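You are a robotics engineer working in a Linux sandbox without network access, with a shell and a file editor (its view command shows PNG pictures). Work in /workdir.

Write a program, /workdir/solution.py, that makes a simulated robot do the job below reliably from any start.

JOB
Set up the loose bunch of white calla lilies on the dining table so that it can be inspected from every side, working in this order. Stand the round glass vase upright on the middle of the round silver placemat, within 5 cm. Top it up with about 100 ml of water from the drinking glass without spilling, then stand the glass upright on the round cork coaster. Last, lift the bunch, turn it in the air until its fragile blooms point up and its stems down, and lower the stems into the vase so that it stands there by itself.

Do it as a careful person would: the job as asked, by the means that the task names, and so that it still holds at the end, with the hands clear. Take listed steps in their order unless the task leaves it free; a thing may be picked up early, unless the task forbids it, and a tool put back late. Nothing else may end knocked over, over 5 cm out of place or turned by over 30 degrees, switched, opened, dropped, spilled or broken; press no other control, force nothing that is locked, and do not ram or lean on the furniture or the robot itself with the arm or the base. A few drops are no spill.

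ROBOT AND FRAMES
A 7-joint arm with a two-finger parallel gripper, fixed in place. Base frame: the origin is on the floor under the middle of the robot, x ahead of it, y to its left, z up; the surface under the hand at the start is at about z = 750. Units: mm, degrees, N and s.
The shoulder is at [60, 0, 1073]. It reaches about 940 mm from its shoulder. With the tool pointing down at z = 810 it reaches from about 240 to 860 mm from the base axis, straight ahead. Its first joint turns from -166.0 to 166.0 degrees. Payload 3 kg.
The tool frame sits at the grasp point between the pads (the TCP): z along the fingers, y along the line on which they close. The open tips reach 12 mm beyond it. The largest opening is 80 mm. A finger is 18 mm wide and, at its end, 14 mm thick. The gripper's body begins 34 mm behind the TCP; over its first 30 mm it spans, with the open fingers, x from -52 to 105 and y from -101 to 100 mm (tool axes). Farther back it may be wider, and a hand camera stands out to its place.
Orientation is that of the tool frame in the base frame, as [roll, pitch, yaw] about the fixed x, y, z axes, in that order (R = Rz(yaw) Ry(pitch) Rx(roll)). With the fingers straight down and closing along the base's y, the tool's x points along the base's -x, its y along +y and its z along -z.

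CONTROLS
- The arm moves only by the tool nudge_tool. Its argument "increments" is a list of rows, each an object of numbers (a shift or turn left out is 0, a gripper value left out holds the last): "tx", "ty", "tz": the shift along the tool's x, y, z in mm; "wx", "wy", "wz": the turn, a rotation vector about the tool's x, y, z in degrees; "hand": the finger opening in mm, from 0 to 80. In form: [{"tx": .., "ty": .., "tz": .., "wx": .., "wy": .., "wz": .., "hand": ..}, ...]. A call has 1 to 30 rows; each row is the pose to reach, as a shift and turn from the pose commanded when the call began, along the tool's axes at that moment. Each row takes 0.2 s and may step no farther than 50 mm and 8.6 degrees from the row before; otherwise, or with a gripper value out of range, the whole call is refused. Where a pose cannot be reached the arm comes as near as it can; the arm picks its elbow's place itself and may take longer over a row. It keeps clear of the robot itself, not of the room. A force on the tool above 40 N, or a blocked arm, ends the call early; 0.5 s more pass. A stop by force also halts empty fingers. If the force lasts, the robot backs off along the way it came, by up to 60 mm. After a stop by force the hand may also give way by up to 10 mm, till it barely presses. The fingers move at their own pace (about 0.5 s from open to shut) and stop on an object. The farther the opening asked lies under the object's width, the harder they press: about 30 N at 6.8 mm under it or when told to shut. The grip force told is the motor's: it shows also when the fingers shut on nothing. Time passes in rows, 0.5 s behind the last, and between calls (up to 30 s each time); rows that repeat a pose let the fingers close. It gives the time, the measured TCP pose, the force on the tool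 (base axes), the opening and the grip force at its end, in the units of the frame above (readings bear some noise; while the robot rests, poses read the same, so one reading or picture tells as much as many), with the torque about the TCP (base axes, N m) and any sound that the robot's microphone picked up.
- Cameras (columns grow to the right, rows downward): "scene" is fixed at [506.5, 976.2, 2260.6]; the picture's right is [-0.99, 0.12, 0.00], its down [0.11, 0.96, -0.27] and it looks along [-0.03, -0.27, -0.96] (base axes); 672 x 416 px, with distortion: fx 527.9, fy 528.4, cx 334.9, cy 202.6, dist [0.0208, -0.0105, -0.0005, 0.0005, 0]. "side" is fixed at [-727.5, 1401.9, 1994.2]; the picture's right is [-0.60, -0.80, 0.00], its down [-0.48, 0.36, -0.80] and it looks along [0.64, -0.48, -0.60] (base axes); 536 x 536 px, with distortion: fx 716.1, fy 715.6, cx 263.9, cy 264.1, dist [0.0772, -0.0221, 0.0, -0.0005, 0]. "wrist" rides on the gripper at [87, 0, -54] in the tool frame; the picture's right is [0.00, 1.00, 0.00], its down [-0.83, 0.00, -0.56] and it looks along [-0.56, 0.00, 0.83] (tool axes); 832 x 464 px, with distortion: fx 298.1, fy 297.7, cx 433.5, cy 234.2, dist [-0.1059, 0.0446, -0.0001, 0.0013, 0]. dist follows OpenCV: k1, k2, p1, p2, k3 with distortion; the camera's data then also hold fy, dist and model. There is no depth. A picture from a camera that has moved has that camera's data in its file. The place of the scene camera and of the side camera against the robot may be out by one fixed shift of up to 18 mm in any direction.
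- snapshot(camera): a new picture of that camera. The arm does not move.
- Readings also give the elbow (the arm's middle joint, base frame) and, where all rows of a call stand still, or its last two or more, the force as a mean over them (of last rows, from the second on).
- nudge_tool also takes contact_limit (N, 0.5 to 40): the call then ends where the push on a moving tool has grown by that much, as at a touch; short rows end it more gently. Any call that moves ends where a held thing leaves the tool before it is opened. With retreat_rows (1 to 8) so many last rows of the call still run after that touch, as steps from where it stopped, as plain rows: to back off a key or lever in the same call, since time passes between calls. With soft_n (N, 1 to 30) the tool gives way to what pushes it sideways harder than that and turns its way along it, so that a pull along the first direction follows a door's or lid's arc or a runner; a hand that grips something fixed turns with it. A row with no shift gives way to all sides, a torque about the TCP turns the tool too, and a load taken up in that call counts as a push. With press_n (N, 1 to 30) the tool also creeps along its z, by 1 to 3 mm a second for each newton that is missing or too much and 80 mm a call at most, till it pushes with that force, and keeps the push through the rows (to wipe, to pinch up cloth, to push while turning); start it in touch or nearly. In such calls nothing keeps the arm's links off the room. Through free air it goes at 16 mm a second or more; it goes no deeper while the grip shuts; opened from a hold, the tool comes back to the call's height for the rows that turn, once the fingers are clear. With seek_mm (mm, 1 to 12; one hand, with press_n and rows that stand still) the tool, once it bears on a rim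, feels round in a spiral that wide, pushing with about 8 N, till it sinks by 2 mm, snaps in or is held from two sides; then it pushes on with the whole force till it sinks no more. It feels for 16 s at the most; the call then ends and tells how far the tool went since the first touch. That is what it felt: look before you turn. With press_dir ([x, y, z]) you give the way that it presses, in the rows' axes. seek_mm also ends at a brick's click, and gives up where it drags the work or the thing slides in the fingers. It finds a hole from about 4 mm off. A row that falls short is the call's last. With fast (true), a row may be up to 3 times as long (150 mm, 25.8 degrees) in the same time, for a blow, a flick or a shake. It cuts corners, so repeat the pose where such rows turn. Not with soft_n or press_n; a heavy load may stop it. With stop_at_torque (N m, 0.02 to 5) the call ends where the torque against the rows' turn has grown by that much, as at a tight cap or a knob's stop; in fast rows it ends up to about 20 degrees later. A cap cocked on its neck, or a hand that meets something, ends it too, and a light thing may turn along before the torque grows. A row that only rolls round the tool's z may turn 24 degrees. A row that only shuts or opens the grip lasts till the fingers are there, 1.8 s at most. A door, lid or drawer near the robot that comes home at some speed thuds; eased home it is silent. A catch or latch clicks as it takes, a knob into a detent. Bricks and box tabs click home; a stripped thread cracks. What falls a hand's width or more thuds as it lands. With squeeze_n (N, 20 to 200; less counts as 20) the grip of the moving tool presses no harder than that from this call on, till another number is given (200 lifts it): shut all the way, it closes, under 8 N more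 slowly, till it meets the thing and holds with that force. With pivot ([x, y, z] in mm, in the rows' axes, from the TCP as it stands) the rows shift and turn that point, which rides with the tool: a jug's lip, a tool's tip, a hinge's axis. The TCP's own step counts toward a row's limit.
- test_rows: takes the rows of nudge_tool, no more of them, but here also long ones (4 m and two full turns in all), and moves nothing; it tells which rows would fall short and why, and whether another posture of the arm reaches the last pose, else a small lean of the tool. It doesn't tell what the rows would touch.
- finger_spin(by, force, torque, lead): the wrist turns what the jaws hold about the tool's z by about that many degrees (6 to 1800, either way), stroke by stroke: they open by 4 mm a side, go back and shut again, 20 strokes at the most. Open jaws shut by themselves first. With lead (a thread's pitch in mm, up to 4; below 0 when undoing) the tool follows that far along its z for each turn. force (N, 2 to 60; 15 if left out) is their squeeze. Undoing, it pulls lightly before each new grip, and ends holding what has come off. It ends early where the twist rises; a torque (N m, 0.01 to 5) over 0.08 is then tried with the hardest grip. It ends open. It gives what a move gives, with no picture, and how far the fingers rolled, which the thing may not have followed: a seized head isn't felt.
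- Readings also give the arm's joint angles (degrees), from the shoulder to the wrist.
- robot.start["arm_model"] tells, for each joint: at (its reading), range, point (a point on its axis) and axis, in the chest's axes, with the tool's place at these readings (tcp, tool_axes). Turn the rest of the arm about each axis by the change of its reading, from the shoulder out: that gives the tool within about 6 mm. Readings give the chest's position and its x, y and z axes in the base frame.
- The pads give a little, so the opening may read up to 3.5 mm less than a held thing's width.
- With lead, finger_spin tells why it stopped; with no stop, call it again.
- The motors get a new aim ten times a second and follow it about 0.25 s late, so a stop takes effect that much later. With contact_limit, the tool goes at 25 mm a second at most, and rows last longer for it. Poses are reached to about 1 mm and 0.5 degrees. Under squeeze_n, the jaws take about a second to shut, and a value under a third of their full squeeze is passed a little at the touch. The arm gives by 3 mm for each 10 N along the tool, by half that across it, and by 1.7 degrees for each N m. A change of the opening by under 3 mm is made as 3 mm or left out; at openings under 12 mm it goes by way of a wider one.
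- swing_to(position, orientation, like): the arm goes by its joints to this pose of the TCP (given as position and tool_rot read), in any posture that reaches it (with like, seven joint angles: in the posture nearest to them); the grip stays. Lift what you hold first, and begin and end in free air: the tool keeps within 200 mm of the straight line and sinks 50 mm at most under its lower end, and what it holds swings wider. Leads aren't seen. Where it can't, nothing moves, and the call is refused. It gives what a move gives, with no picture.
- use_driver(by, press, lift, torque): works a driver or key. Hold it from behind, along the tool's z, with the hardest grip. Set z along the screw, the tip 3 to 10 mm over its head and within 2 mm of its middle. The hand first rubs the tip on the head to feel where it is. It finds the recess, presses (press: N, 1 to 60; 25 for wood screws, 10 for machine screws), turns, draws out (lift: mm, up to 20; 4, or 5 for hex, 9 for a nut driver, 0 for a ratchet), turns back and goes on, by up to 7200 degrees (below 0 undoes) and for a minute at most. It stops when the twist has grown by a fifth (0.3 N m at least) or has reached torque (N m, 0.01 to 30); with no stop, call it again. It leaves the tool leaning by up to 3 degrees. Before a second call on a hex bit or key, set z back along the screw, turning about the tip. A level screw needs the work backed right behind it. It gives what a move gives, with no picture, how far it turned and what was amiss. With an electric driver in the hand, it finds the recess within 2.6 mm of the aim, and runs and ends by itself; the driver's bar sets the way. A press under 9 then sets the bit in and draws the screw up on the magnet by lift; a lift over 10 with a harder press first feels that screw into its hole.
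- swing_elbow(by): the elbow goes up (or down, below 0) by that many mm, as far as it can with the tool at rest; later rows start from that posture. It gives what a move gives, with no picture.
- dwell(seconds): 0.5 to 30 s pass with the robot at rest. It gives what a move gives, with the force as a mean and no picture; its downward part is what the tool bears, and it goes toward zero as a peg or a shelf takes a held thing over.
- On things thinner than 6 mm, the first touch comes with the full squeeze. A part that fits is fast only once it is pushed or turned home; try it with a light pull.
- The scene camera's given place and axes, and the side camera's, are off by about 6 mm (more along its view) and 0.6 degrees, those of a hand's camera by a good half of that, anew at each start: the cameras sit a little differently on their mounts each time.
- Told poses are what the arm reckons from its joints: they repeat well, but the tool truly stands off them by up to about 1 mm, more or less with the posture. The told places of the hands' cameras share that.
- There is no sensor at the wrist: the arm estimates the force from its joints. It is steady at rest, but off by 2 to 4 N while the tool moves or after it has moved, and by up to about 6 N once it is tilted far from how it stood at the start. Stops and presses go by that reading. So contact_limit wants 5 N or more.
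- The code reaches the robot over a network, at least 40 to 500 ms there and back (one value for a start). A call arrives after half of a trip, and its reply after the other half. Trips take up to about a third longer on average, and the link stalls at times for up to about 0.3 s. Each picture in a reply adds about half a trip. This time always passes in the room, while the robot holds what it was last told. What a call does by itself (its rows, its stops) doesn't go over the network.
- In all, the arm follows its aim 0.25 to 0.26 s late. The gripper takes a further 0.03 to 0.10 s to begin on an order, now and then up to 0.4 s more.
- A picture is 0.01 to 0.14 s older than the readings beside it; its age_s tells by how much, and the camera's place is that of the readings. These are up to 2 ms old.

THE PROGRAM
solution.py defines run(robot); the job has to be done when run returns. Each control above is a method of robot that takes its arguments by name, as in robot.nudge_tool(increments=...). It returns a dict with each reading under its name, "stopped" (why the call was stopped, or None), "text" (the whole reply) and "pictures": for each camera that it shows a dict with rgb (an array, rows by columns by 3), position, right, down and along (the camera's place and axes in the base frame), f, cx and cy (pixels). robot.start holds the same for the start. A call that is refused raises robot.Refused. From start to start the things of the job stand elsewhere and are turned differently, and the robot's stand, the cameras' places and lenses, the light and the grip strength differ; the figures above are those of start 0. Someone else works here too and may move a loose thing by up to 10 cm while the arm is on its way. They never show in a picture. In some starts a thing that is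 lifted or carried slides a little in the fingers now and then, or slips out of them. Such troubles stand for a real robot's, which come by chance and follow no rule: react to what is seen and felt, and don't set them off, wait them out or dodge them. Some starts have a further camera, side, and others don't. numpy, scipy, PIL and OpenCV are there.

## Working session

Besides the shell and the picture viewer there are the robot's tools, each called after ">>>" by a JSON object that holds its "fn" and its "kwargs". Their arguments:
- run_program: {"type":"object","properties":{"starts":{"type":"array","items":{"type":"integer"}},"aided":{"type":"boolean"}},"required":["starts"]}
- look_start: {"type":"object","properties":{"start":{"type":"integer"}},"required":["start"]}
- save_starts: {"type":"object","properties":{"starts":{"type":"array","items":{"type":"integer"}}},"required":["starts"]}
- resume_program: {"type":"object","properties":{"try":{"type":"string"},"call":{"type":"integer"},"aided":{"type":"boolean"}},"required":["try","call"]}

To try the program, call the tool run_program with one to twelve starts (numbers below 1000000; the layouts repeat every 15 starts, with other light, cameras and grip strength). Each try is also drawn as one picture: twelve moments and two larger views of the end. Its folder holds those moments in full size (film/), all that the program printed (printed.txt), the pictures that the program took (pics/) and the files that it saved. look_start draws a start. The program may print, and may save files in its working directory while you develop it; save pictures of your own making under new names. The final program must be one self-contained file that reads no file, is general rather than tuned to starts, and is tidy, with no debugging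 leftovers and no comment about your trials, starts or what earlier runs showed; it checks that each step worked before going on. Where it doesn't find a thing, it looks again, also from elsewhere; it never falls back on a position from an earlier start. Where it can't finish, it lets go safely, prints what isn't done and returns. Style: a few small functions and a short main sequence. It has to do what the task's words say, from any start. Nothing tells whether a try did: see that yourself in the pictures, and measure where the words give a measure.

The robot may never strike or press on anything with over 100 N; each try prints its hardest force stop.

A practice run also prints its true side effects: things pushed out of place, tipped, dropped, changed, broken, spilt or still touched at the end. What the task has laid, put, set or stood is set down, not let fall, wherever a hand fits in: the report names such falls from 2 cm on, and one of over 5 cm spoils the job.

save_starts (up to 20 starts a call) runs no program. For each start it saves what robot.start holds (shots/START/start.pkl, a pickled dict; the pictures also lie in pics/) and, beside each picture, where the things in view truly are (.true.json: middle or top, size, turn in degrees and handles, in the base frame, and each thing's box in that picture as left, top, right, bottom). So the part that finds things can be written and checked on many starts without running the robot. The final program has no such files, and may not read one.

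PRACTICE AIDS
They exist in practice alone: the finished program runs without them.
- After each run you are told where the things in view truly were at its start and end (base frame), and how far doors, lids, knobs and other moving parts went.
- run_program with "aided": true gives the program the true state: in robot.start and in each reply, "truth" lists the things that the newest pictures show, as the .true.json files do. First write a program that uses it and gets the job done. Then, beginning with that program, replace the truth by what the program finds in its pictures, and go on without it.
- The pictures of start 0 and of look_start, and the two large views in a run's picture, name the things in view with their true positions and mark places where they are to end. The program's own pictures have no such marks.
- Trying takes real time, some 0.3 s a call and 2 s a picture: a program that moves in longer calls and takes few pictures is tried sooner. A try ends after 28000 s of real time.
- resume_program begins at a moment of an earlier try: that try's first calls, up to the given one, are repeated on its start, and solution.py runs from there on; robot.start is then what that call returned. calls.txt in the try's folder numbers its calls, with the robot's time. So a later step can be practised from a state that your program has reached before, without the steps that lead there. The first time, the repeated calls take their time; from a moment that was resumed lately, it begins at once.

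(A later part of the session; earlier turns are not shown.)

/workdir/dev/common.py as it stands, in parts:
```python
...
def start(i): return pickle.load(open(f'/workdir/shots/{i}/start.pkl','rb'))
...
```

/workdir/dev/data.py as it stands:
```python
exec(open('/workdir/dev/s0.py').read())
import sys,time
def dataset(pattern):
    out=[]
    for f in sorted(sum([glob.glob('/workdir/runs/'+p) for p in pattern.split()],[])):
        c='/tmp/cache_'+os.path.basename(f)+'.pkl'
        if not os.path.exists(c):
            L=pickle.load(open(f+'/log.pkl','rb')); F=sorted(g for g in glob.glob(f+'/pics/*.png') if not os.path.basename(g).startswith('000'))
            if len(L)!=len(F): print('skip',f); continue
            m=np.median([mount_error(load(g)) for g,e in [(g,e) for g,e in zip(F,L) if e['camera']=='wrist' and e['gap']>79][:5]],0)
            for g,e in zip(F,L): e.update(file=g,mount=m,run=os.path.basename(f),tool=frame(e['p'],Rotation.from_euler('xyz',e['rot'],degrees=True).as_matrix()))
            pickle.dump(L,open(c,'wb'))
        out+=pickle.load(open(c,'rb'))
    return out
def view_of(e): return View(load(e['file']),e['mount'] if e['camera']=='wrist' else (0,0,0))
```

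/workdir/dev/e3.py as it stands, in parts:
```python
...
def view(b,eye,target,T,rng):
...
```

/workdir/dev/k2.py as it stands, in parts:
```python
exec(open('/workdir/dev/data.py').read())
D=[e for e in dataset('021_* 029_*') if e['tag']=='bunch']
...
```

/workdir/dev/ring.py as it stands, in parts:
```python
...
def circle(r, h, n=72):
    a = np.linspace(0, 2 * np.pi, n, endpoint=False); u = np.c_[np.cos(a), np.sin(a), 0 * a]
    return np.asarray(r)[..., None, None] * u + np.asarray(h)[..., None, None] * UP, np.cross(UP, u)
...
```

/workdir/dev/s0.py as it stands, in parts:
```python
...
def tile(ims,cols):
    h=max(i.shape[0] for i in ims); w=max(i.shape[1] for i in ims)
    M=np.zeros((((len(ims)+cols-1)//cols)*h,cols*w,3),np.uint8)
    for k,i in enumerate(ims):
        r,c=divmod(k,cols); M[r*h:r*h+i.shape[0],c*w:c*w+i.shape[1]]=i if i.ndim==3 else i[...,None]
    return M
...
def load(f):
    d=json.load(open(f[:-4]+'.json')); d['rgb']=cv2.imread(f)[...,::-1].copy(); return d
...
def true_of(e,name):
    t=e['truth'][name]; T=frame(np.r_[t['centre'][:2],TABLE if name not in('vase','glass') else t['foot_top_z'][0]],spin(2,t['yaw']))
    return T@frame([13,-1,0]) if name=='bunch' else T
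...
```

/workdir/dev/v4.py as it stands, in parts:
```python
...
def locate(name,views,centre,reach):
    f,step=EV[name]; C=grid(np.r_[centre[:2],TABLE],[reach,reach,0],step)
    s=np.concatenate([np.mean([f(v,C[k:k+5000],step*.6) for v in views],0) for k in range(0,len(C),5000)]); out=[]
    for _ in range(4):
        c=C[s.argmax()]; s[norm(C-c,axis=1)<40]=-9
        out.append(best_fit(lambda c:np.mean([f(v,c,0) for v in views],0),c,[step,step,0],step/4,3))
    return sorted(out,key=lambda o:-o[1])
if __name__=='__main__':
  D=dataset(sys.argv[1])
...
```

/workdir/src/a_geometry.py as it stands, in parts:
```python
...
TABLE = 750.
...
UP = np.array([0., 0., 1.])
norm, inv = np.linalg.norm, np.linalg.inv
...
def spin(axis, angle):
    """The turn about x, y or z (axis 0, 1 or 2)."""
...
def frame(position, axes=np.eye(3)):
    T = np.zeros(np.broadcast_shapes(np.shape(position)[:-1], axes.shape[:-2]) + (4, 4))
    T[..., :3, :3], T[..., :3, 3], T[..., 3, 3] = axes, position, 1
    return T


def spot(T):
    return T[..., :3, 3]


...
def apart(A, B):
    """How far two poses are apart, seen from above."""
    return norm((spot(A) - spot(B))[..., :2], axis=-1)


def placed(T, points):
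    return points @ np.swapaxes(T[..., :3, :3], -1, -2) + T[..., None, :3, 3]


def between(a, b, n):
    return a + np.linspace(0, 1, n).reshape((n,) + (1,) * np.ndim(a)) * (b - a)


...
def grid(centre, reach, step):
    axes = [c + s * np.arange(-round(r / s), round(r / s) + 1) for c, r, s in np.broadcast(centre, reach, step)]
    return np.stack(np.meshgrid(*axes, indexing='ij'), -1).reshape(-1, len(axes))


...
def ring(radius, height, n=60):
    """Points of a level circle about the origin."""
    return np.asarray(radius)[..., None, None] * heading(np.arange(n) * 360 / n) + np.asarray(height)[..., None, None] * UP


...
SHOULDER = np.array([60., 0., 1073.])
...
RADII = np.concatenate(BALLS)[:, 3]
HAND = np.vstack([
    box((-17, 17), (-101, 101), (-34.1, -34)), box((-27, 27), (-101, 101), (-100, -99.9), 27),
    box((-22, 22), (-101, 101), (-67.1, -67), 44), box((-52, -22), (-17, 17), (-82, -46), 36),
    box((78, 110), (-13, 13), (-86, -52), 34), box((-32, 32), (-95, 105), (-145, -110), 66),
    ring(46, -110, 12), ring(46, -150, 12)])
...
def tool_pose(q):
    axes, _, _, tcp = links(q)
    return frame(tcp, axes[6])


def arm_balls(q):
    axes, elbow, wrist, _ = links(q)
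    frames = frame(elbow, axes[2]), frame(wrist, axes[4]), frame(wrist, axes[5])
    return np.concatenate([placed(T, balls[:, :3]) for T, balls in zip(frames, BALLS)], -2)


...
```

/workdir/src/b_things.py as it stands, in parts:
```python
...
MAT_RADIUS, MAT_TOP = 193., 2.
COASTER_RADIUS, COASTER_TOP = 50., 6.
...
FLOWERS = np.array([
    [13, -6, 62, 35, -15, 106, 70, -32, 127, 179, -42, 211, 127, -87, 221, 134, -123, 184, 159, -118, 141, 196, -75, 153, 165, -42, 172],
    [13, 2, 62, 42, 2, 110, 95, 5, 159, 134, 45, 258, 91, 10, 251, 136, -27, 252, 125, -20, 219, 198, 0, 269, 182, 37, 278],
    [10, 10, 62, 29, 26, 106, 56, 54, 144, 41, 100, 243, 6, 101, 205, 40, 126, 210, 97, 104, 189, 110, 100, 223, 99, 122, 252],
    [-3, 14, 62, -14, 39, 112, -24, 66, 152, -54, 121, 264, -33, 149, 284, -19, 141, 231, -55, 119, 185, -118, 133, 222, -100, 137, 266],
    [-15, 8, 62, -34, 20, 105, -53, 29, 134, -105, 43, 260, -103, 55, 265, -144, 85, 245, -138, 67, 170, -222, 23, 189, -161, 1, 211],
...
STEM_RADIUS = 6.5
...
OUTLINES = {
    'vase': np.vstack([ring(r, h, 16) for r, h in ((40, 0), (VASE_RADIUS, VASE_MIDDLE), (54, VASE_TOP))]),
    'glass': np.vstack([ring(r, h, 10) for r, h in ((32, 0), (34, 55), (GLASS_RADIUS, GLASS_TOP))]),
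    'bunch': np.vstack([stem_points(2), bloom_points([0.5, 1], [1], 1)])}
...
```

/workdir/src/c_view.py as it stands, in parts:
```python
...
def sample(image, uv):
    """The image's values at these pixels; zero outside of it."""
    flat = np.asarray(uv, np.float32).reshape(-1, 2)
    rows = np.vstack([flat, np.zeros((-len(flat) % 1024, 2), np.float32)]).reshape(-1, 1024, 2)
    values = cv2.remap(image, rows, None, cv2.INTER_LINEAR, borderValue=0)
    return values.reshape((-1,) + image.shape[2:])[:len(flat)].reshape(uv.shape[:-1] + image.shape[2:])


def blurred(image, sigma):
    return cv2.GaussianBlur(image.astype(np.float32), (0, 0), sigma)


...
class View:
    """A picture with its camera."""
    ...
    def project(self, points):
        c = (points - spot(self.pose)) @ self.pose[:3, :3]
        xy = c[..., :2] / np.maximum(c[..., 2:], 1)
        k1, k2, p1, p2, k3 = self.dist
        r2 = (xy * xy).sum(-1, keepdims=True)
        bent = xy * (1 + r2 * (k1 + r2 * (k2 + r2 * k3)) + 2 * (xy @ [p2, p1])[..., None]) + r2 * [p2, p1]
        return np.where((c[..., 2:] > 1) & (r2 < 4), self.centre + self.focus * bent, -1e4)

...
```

View /workdir/dev/m.png

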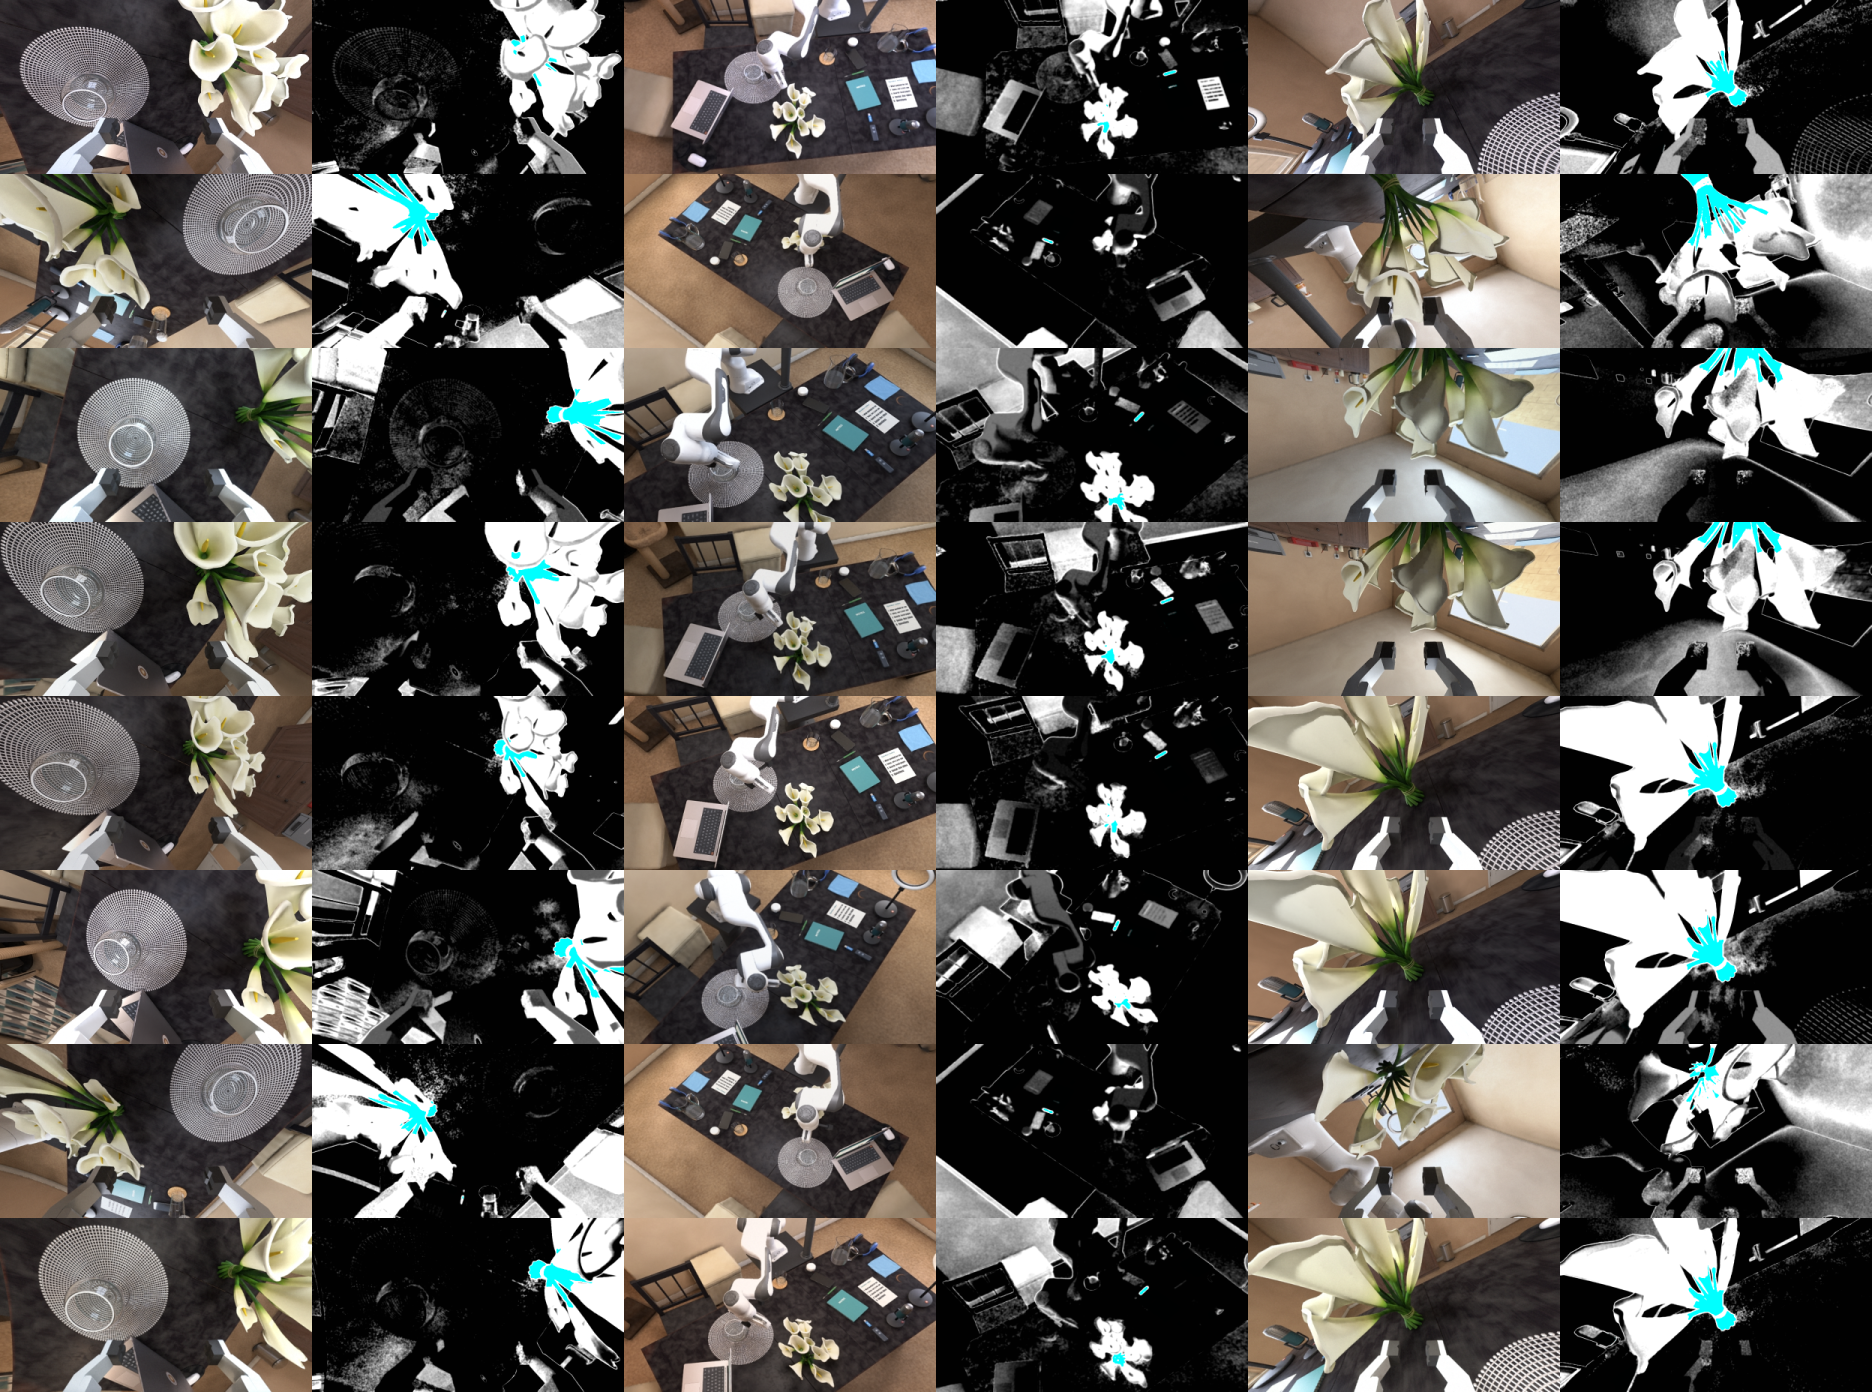

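```bash
cd /workdir && export OMP_NUM_THREADS=1 OPENBLAS_NUM_THREADS=1 && cat > dev/k3.py <<'E'
exec(open('/workdir/dev/data.py').read())
from scipy.optimize import minimize
def tint_of(view):
    c=np.log(blurred(view.rgb,1.5)+10); g=c[...,1:2]-c[...,::2]; m=c.mean(2)
    return np.median(g[(m<4.4)&(m>3.2)&(np.abs(g).max(2)<.2)],0)+[.04,.035]
TINT={}
def view2(e,D):
    key=e['run'],e['camera']
    if key not in TINT: TINT[key]=tint_of(view_of([x for x in D if (x['run'],x['camera'])==key][0]))
    v=view_of(e); v.tint=TINT[key]; v.wrist=e['camera']=='wrist'; return v
SC=.5
@cache
def plant(view):
    c=np.log(blurred(view.rgb,1.2)+10); a,b=np.moveaxis(c[...,1:2]-c[...,::2]-view.tint,-1,0)
    P=np.clip(np.minimum(a+.09,b-.04)/.04,-1,1); S=np.clip(np.minimum(a-.22,b-.25)/.08,-1,1)
    E=np.dstack([0*P,np.minimum(P,.3-.7*S),(P+2*S)]).astype(np.float32)
    if view.wrist: E[310:]=0
    h,w=P.shape; uv=np.stack(np.meshgrid(np.arange(0,w,1/SC),np.arange(0,h,1/SC)),-1)
    rays=np.dstack([(uv-view.centre)/view.focus,np.ones(uv.shape[:2])])*100
    return sample(E,view.project(placed(view.pose,rays.reshape(-1,3))).reshape(uv.shape))
def pieces(F,sr=STEM_RADIUS):
    tie,bend,top,rim=F[:,0],F[:,1],F[:,2],F[:,3:]; mid=rim.mean(1,keepdims=True)
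    hexa=ring(sr,0,6)
    sec=[p[:,None]+hexa for p in (tie*[-1.6,-1.6,0.03],tie*[.7,.7,.8],tie,bend,top)]
    sec+=[top[:,None]+t*(mid-top[:,None])+(0.1+0.9*t**1.25)*(rim-mid) for t in (.45,1)]
    P=np.concatenate([np.concatenate([a,b],1) for a,b in zip(sec,sec[1:])]); return P,np.repeat([2,2,2,2,1,1],10)
PIECES,KIND=pieces(FLOWERS)
def render(view,pose,P=None):
    P=PIECES if P is None else P
    c=placed(inv(view.pose)@pose,P); uv=(view.centre+view.focus*c[...,:2]/np.maximum(c[...,2:],3))*SC
    uv=np.int32(np.clip(uv,-3000,3000)*8); im=np.zeros(plant(view).shape[:2],np.uint8)
    for k in np.argsort(-(c*c).sum(2).mean(1)):
        if c[k,:,2].max()>5: cv2.fillConvexPoly(im,cv2.convexHull(uv[k]),int(KIND[k]),8,3)
    return im
def match(view,pose,P=None):
    im=render(view,pose,P); E=plant(view); return (E[...,1]*(im==1)).sum()+(E[...,2]*(im==2)).sum()
def fit(views,poses,steps,P=None):
    n=len(steps); W=[1/(200+(render(v,poses(np.zeros(n)),P)>0).sum()) for v in views]
    f=lambda p:-np.mean([w*match(v,poses(p*steps),P) for v,w in zip(views,W)])
    p=np.zeros(n)
    for s in (1,.4):
        r=minimize(f,p,method='Nelder-Mead',options=dict(initial_simplex=p+s*np.vstack([np.eye(n),-np.ones(n)/2]),xatol=.03,fatol=1)); p=r.x
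    return p*steps,-r.fun
def show(v,T,P=None):
    h,w=v.rgb.shape[:2]; uv=np.stack(np.meshgrid(np.arange(0,w,1/SC),np.arange(0,h,1/SC)),-1)
    rays=np.dstack([(uv-v.centre)/v.focus,np.ones(uv.shape[:2])])*100
    im=sample(v.rgb,v.project(placed(v.pose,rays.reshape(-1,3))).reshape(uv.shape)); r=render(v,T,P); im=(255*(im/255)**.75).astype(np.uint8)
    im[cv2.dilate(r,np.ones((2,2)))!=cv2.erode(r,np.ones((2,2)))]=255,0,0; return im
if __name__=='__main__':
  D=dataset('021_* 029_* 030_*'); ims=[]; last=None; rng=np.random.default_rng(0)
  for e in D:
    if e['tag']=='bunch' and e['camera']=='wrist' and e['gap']>20 and e['truth']['bunch']['tilt']<1 and norm(np.subtract(e['truth']['bunch']['centre'],e['truth']['vase']['centre'])[:2])>100:
        if e['run']!=last: print(); print(e['run'][4:],end=': '); last=e['run']
        v=view2(e,D); T=true_of(e,'bunch'); d=rng.normal(size=3)*[4,4,3]; t=time.time()
        p,s=fit([v],lambda p:T@frame([*(p+d)[:2],0],spin(2,p[2]+d[2])),np.array([6,6,4.])); p+=d
        print('%.0f,%.0f,%.0f° %.2f'%(*p,s),end=' | '); ims.append(show(v,T))
  print(time.time()-t)
  cv2.imwrite('dev/m.png',tile(ims[20:48],4)[...,::-1])
E
python3 dev/k3.py
```

```text
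start0: 1,-0,-0° 0.56 | 2,-1,-1° 0.80 | -2,0,-1° 0.48 | -1,-1,-0° 0.84 | 0,-0,-1° 0.79 | 2,-0,-0° 0.68 | 1,-1,-0° 0.60 | 
start12: 0,-2,0° 0.87 | 4,-2,1° 0.52 | -0,0,-0° 0.72 | 0,-3,1° 0.73 | 
start14: -4,2,-2° 1.06 | -1,-1,0° 0.58 | 17,19,12° 0.85 | 2,2,1° 0.83 | 
start5: -1,-0,-0° 0.72 | -4,-2,-1° 0.64 | -2,-1,1° 0.78 | 1,2,1° 0.87 | 
start1: -3,-1,-1° 0.77 | -4,-1,-2° 0.80 | -6,1,-0° 0.36 | -6,-2,0° 0.75 | -1,-1,-2° 0.80 | 1,0,-1° 0.78 | -1,-1,-1° 0.70 | 
start10: 1,-3,-0° 0.50 | -1,-4,-1° 0.88 | -3,-2,-0° 0.32 | -2,-4,1° 0.81 | 1,-3,-1° 0.80 | 1,-3,-1° 0.83 | 0,-4,0° 0.72 | 
start12: 1,-0,0° 0.76 | 1,-1,-0° 0.71 | -1,-10,-2° 0.80 | 
start13: 1,-2,-2° 0.77 | -0,3,-1° 0.35 | -2,-2,-0° 0.12 | -9,-3,-1° 0.67 | -1,-2,-2° 0.76 | -0,-2,-1° 0.80 | -2,-4,0° 0.68 | 
start2: -2,-2,-1° 0.80 | -1,0,-1° 0.76 | -6,0,-0° 0.38 | -4,-3,1° 0.88 | -1,-2,-1° 0.79 | 0,-2,-1° 0.80 | -1,-2,1° 0.71 | 
start12: 2,-2,2° 0.86 | 2,-1,2° 0.43 | 1,4,4° 0.52 | 1,8,4° 0.47 | 1,4,3° 0.43 | 0.07077240943908691
```

View /workdir/dev/m.png

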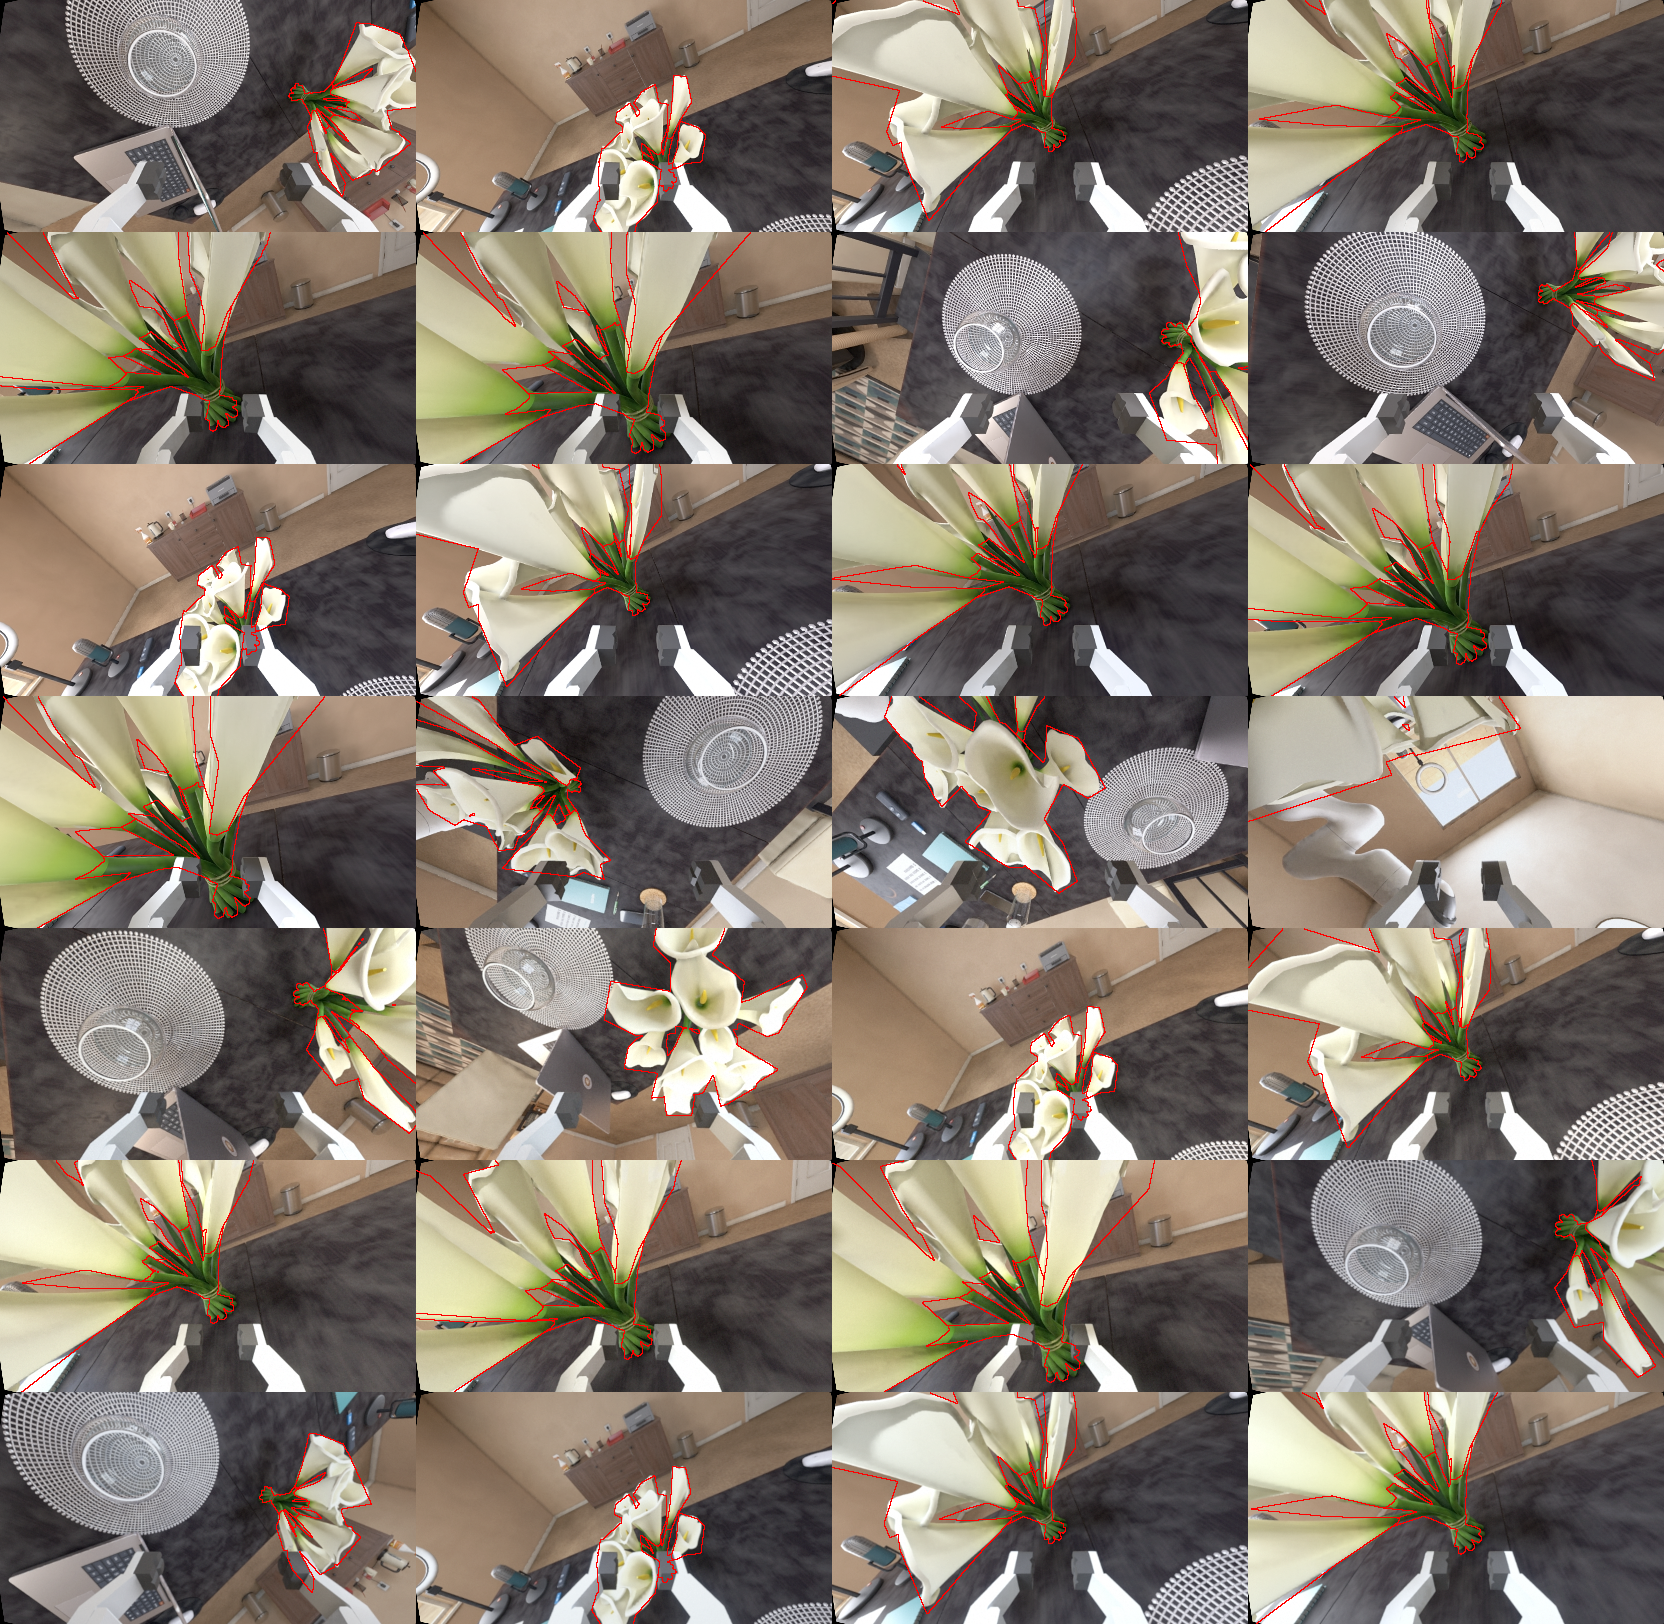

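```bash
cd /workdir && export OMP_NUM_THREADS=1 OPENBLAS_NUM_THREADS=1 && cat > dev/k4.py <<'E'
exec(open('/workdir/dev/data.py').read())
NAMES = {'mat': 'round placemat', 'coaster': 'cork coaster', 'vase': 'glass vase', 'glass': 'drinking glass', 'bunch': 'calla lily bunch'}
def shot(i):
    S=pickle.load(open(f'/workdir/shots/{i}/start.pkl','rb')); T={}
    for c in ('scene','side','wrist'):
        f=f'/workdir/shots/{i}/pics/000_{c}.true.json'
        for t in json.load(open(f))['things'] if os.path.exists(f) else ():
            if 'centre' in t: T[t['name']]=t
    P={k:frame(np.r_[T[n]['centre'][:2],TABLE],spin(2,T[n]['yaw'])) for k,n in NAMES.items()}; P['bunch']=P['bunch']@frame([13,-1,0])
    return S,P
def find_clutter(view,q,things):
    cell=5; n=441
    cells=grid(np.r_[SHOULDER[:2],TABLE],[1100,1100,0],cell).reshape(n,n,3); uv=view.project(cells)
    colour=np.log(sample(blurred(view.rgb,1),uv)+10); seen=colour.sum(2)>3*np.log(10.5)
    table=np.median(colour[seen&(np.abs(apart(frame(cells),things['mat'])-260)<40)],0); d=colour-table
    bare=seen&(np.abs(d.mean(2))<.45)&(np.ptp(d,axis=2)<.2)
    bare=ndimage.binary_opening(bare,iterations=2)
    lab,_=ndimage.label(bare); top=lab==np.bincount(lab[bare]).argmax()
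    hull=np.zeros((n,n),np.uint8); cv2.fillConvexPoly(hull,cv2.convexHull(np.argwhere(top)[:,::-1]),1)
    known=np.zeros(view.rgb.shape[:2],np.uint8)
    balls=[(p,r) for p,r in zip(arm_balls(q),RADII)]+[(p,10) for p in placed(tool_pose(q),HAND)]+[(p,110) for p in between(SHOULDER,SHOULDER-320*UP,6)]
    for name,r in (('mat',MAT_RADIUS),('coaster',COASTER_RADIUS)): balls.append((spot(things[name]),r))
    for name in OUTLINES: balls+=[(p,15) for p in placed(things[name],OUTLINES[name])]
    for p,r in balls:
        u=view.project(p[None])[0]
        if u[0]>-3000: cv2.circle(known,tuple(u.astype(int)),int((r+35)*view.focus[0]/norm(p-spot(view.pose))),1,-1)
    other=ndimage.binary_opening(seen&~top&(hull>0)&(sample(known,uv)==0),iterations=3)
    boxes=[]
    for c in cv2.findContours(other.astype(np.uint8),cv2.RETR_EXTERNAL,cv2.CHAIN_APPROX_SIMPLE)[0]:
        (x,y),size,a=cv2.minAreaRect(cells[c[:,0,1],c[:,0,0],:2].astype(np.float32))
        h=min(1.1*min(size),250); boxes.append((frame([x,y,TABLE],spin(2,a)),np.r_[np.array(size)/2+.2*h,h]))
    return boxes,sample(view.rgb,uv),other,top,cells
if __name__=='__main__':
  ims=[]
  for i in (0,1,4,5,7,8,10,12,13,14,3,9):
    S,P=shot(i); v=View(S['pictures']['scene']); boxes,im,other,top,cells=find_clutter(v,np.array(S['joint angles']),P)
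    im=(255*(im/255)**.7).astype(np.uint8); im[other]=im[other]//2+np.uint8([100,0,0]); px=lambda p:np.int32((p[...,:2]-cells[0,0,:2])/5)[...,::-1].copy()
    for T,s in boxes: cv2.polylines(im,[px(placed(T,s*[[1,1,0],[1,-1,0],[-1,-1,0],[-1,1,0]]))],True,(255,255,0))
    cv2.polylines(im,[px(placed(P['bunch'],np.array([[192,305,0],[-94,472,0],[54,723,0],[346,558,0.]])))],True,(0,255,0))
    ims.append(im)
  cv2.imwrite('dev/m.png',tile(ims,4)[...,::-1])
E
python3 dev/k4.py
```

```text
(no output)
```

View /workdir/dev/m.png

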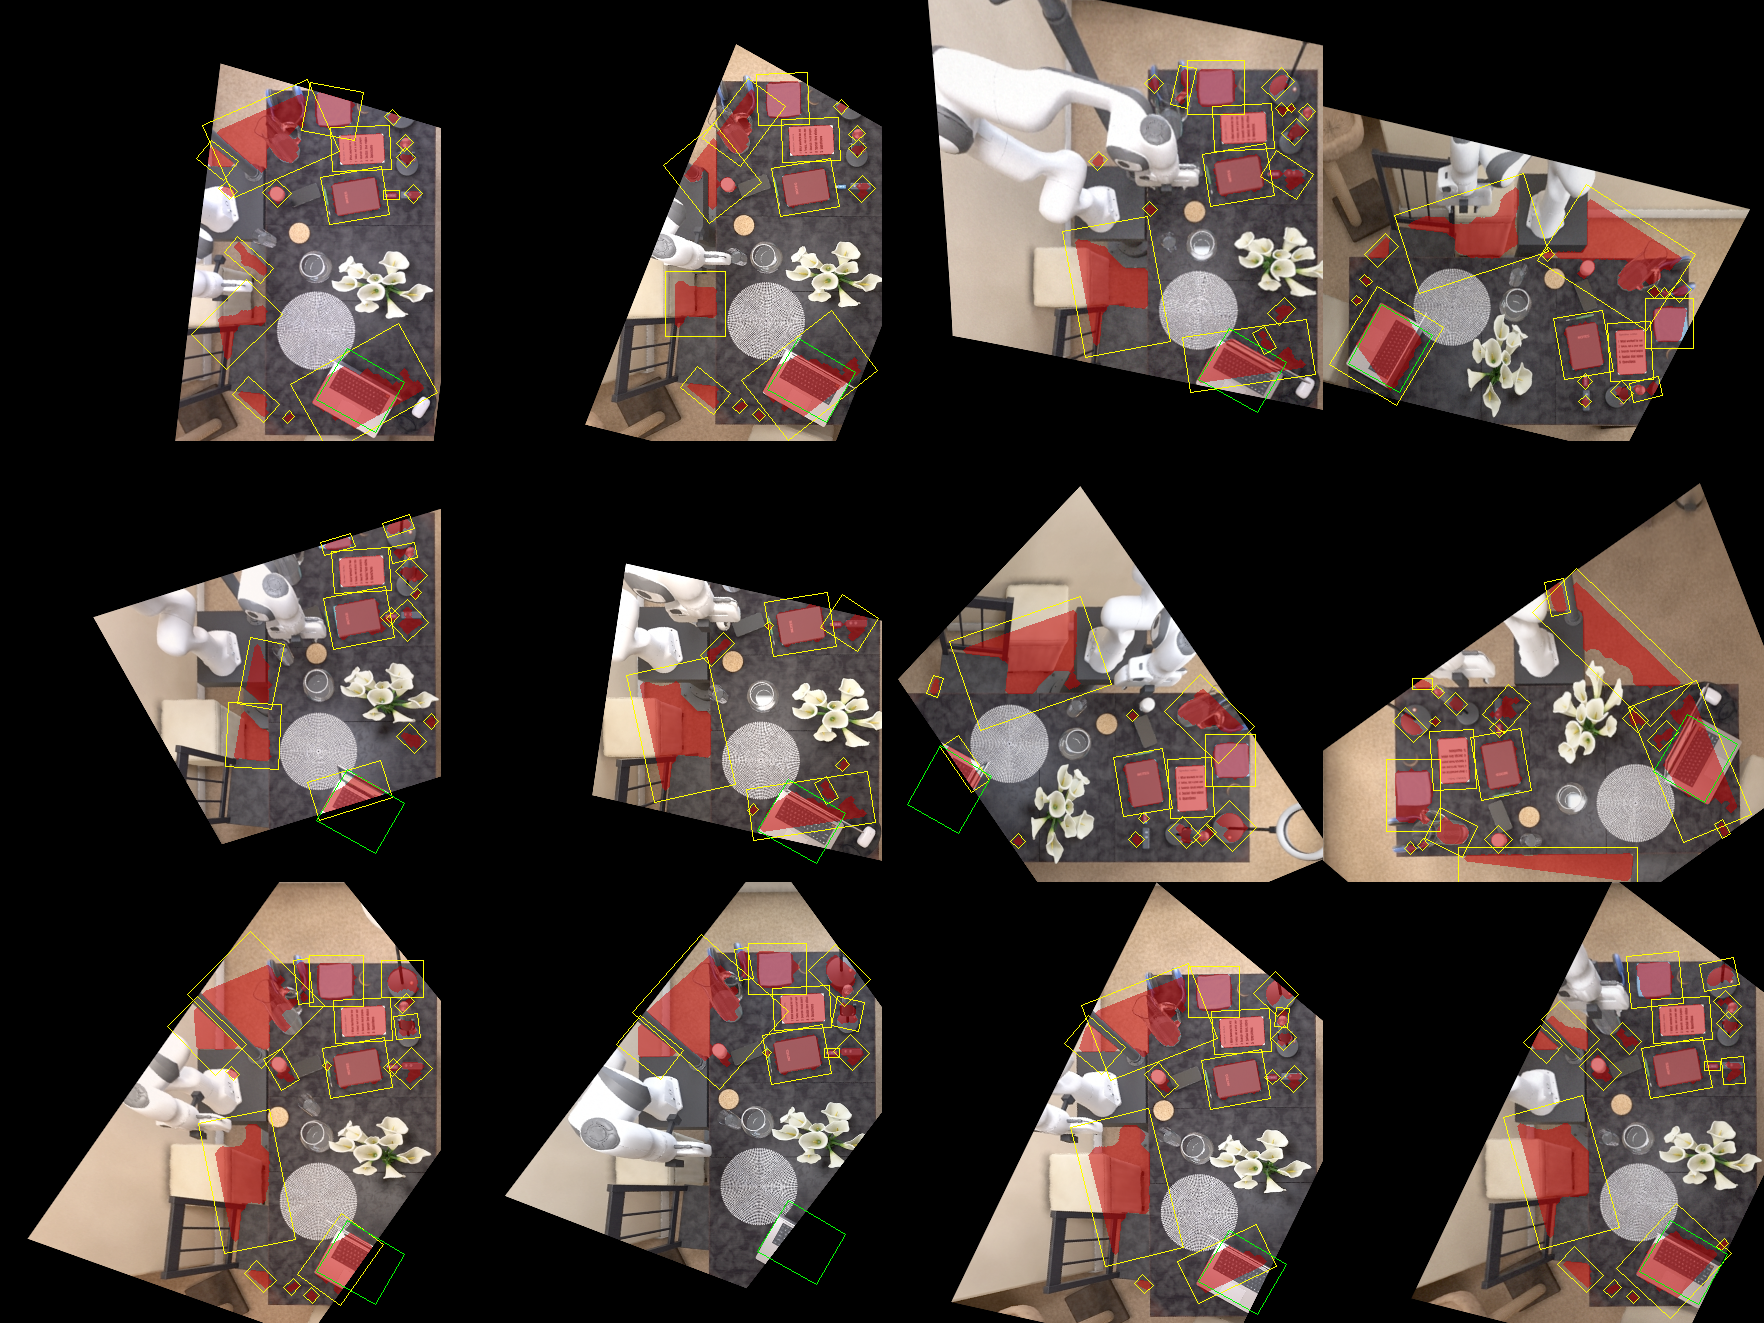

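```bash
cd /workdir && export OMP_NUM_THREADS=1 OPENBLAS_NUM_THREADS=1 && cat > dev/k5.py <<'E'
exec(open('/workdir/dev/k4.py').read().split('def find_clutter')[0])
def tint_of(view):
    c=np.log(blurred(view.rgb,1.5)+10); g=c[...,1:2]-c[...,::2]; m=c.mean(2)
    return np.median(g[(m<4.4)&(m>3.2)&(np.abs(g).max(2)<.2)],0)+[.04,.035]
def find_clutter(view,q,things):
    cell=5; n=441
    cells=grid(np.r_[SHOULDER[:2],TABLE],[1100,1100,0],cell).reshape(n,n,3); uv=view.project(cells)
    c=np.log(blurred(view.rgb,1)+10); yellow=c[...,1]-c[...,2]-tint_of(view)[1]; light=c.mean(2)
    table=np.median(sample(light,view.project(spot(things['mat'])+ring(240,0))))
    other=((light>table+.55)&(yellow<.06)).astype(np.uint8)
    balls=[(p,r+20) for p,r in zip(arm_balls(q),RADII)]+[(p,40) for p in placed(tool_pose(q),HAND)]+[(p,130) for p in between(SHOULDER,SHOULDER-320*UP,6)]
    for name,r in (('mat',MAT_RADIUS),('coaster',COASTER_RADIUS)): balls+=[(p,0.3*r) for p in spot(things[name])+ring(np.array([0,.4*r,.7*r]),np.zeros(3),24).reshape(-1,3)]
    for name in OUTLINES: balls+=[(p,35) for p in placed(things[name],OUTLINES[name])]
    for p,r in balls:
        u=view.project(p[None])[0]
        if u[0]>-3000: cv2.circle(other,tuple(u.astype(int)),int((r+15)*view.focus[0]/norm(p-spot(view.pose))),0,-1)
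    other=sample(other,np.clip(uv,0,np.array(other.shape[::-1])-1))>0
    other=ndimage.binary_opening(ndimage.binary_fill_holes(ndimage.binary_closing(other,iterations=3)),iterations=2)
    inside=cell*ndimage.distance_transform_edt(other); outside,near=ndimage.distance_transform_edt(~other,return_indices=True)
    lab,m=ndimage.label(other); H=np.minimum(2.5*ndimage.maximum(inside,lab,np.arange(m+1)),250)[lab][tuple(near)]
    return cell*outside-inside,H,sample(view.rgb,uv),cells
if __name__=='__main__':
  ims=[]
  for i in (0,1,4,5,7,8,10,12,13,14,3,9):
    S,P=shot(i); v=View(S['pictures']['scene']); 
    exec(open('/workdir/dev/v4.py').read().split("\nif __name__")[0].split('\n',1)[1]); m=locate('mat',[v],spot(P['mat']),60)[0][0]; err=m-spot(P['mat']); v.pose=frame(-err)@v.pose
    sd,H,im,cells=find_clutter(v,np.array(S['joint angles']),P)
    im=(255*(im/255)**.7).astype(np.uint8); im[sd<0]=im[sd<0]//2+(H[sd<0,None]/250*[120,0,0]+(1-H[sd<0,None]/250)*[0,0,120]).astype(np.uint8); px=lambda p:np.int32((p[...,:2]-cells[0,0,:2])/5)[...,::-1].copy()
    im[(np.abs(sd-.2*H)<3)]=255,255,0
    cv2.polylines(im,[px(placed(P['bunch'],np.array([[192,305,0],[-94,472,0],[54,723,0],[346,558,0.]])))],True,(0,255,0))
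    ims.append(im)
  cv2.imwrite('dev/m.png',tile(ims,4)[...,::-1])
E
python3 dev/k5.py
```

```text
(no output)
```

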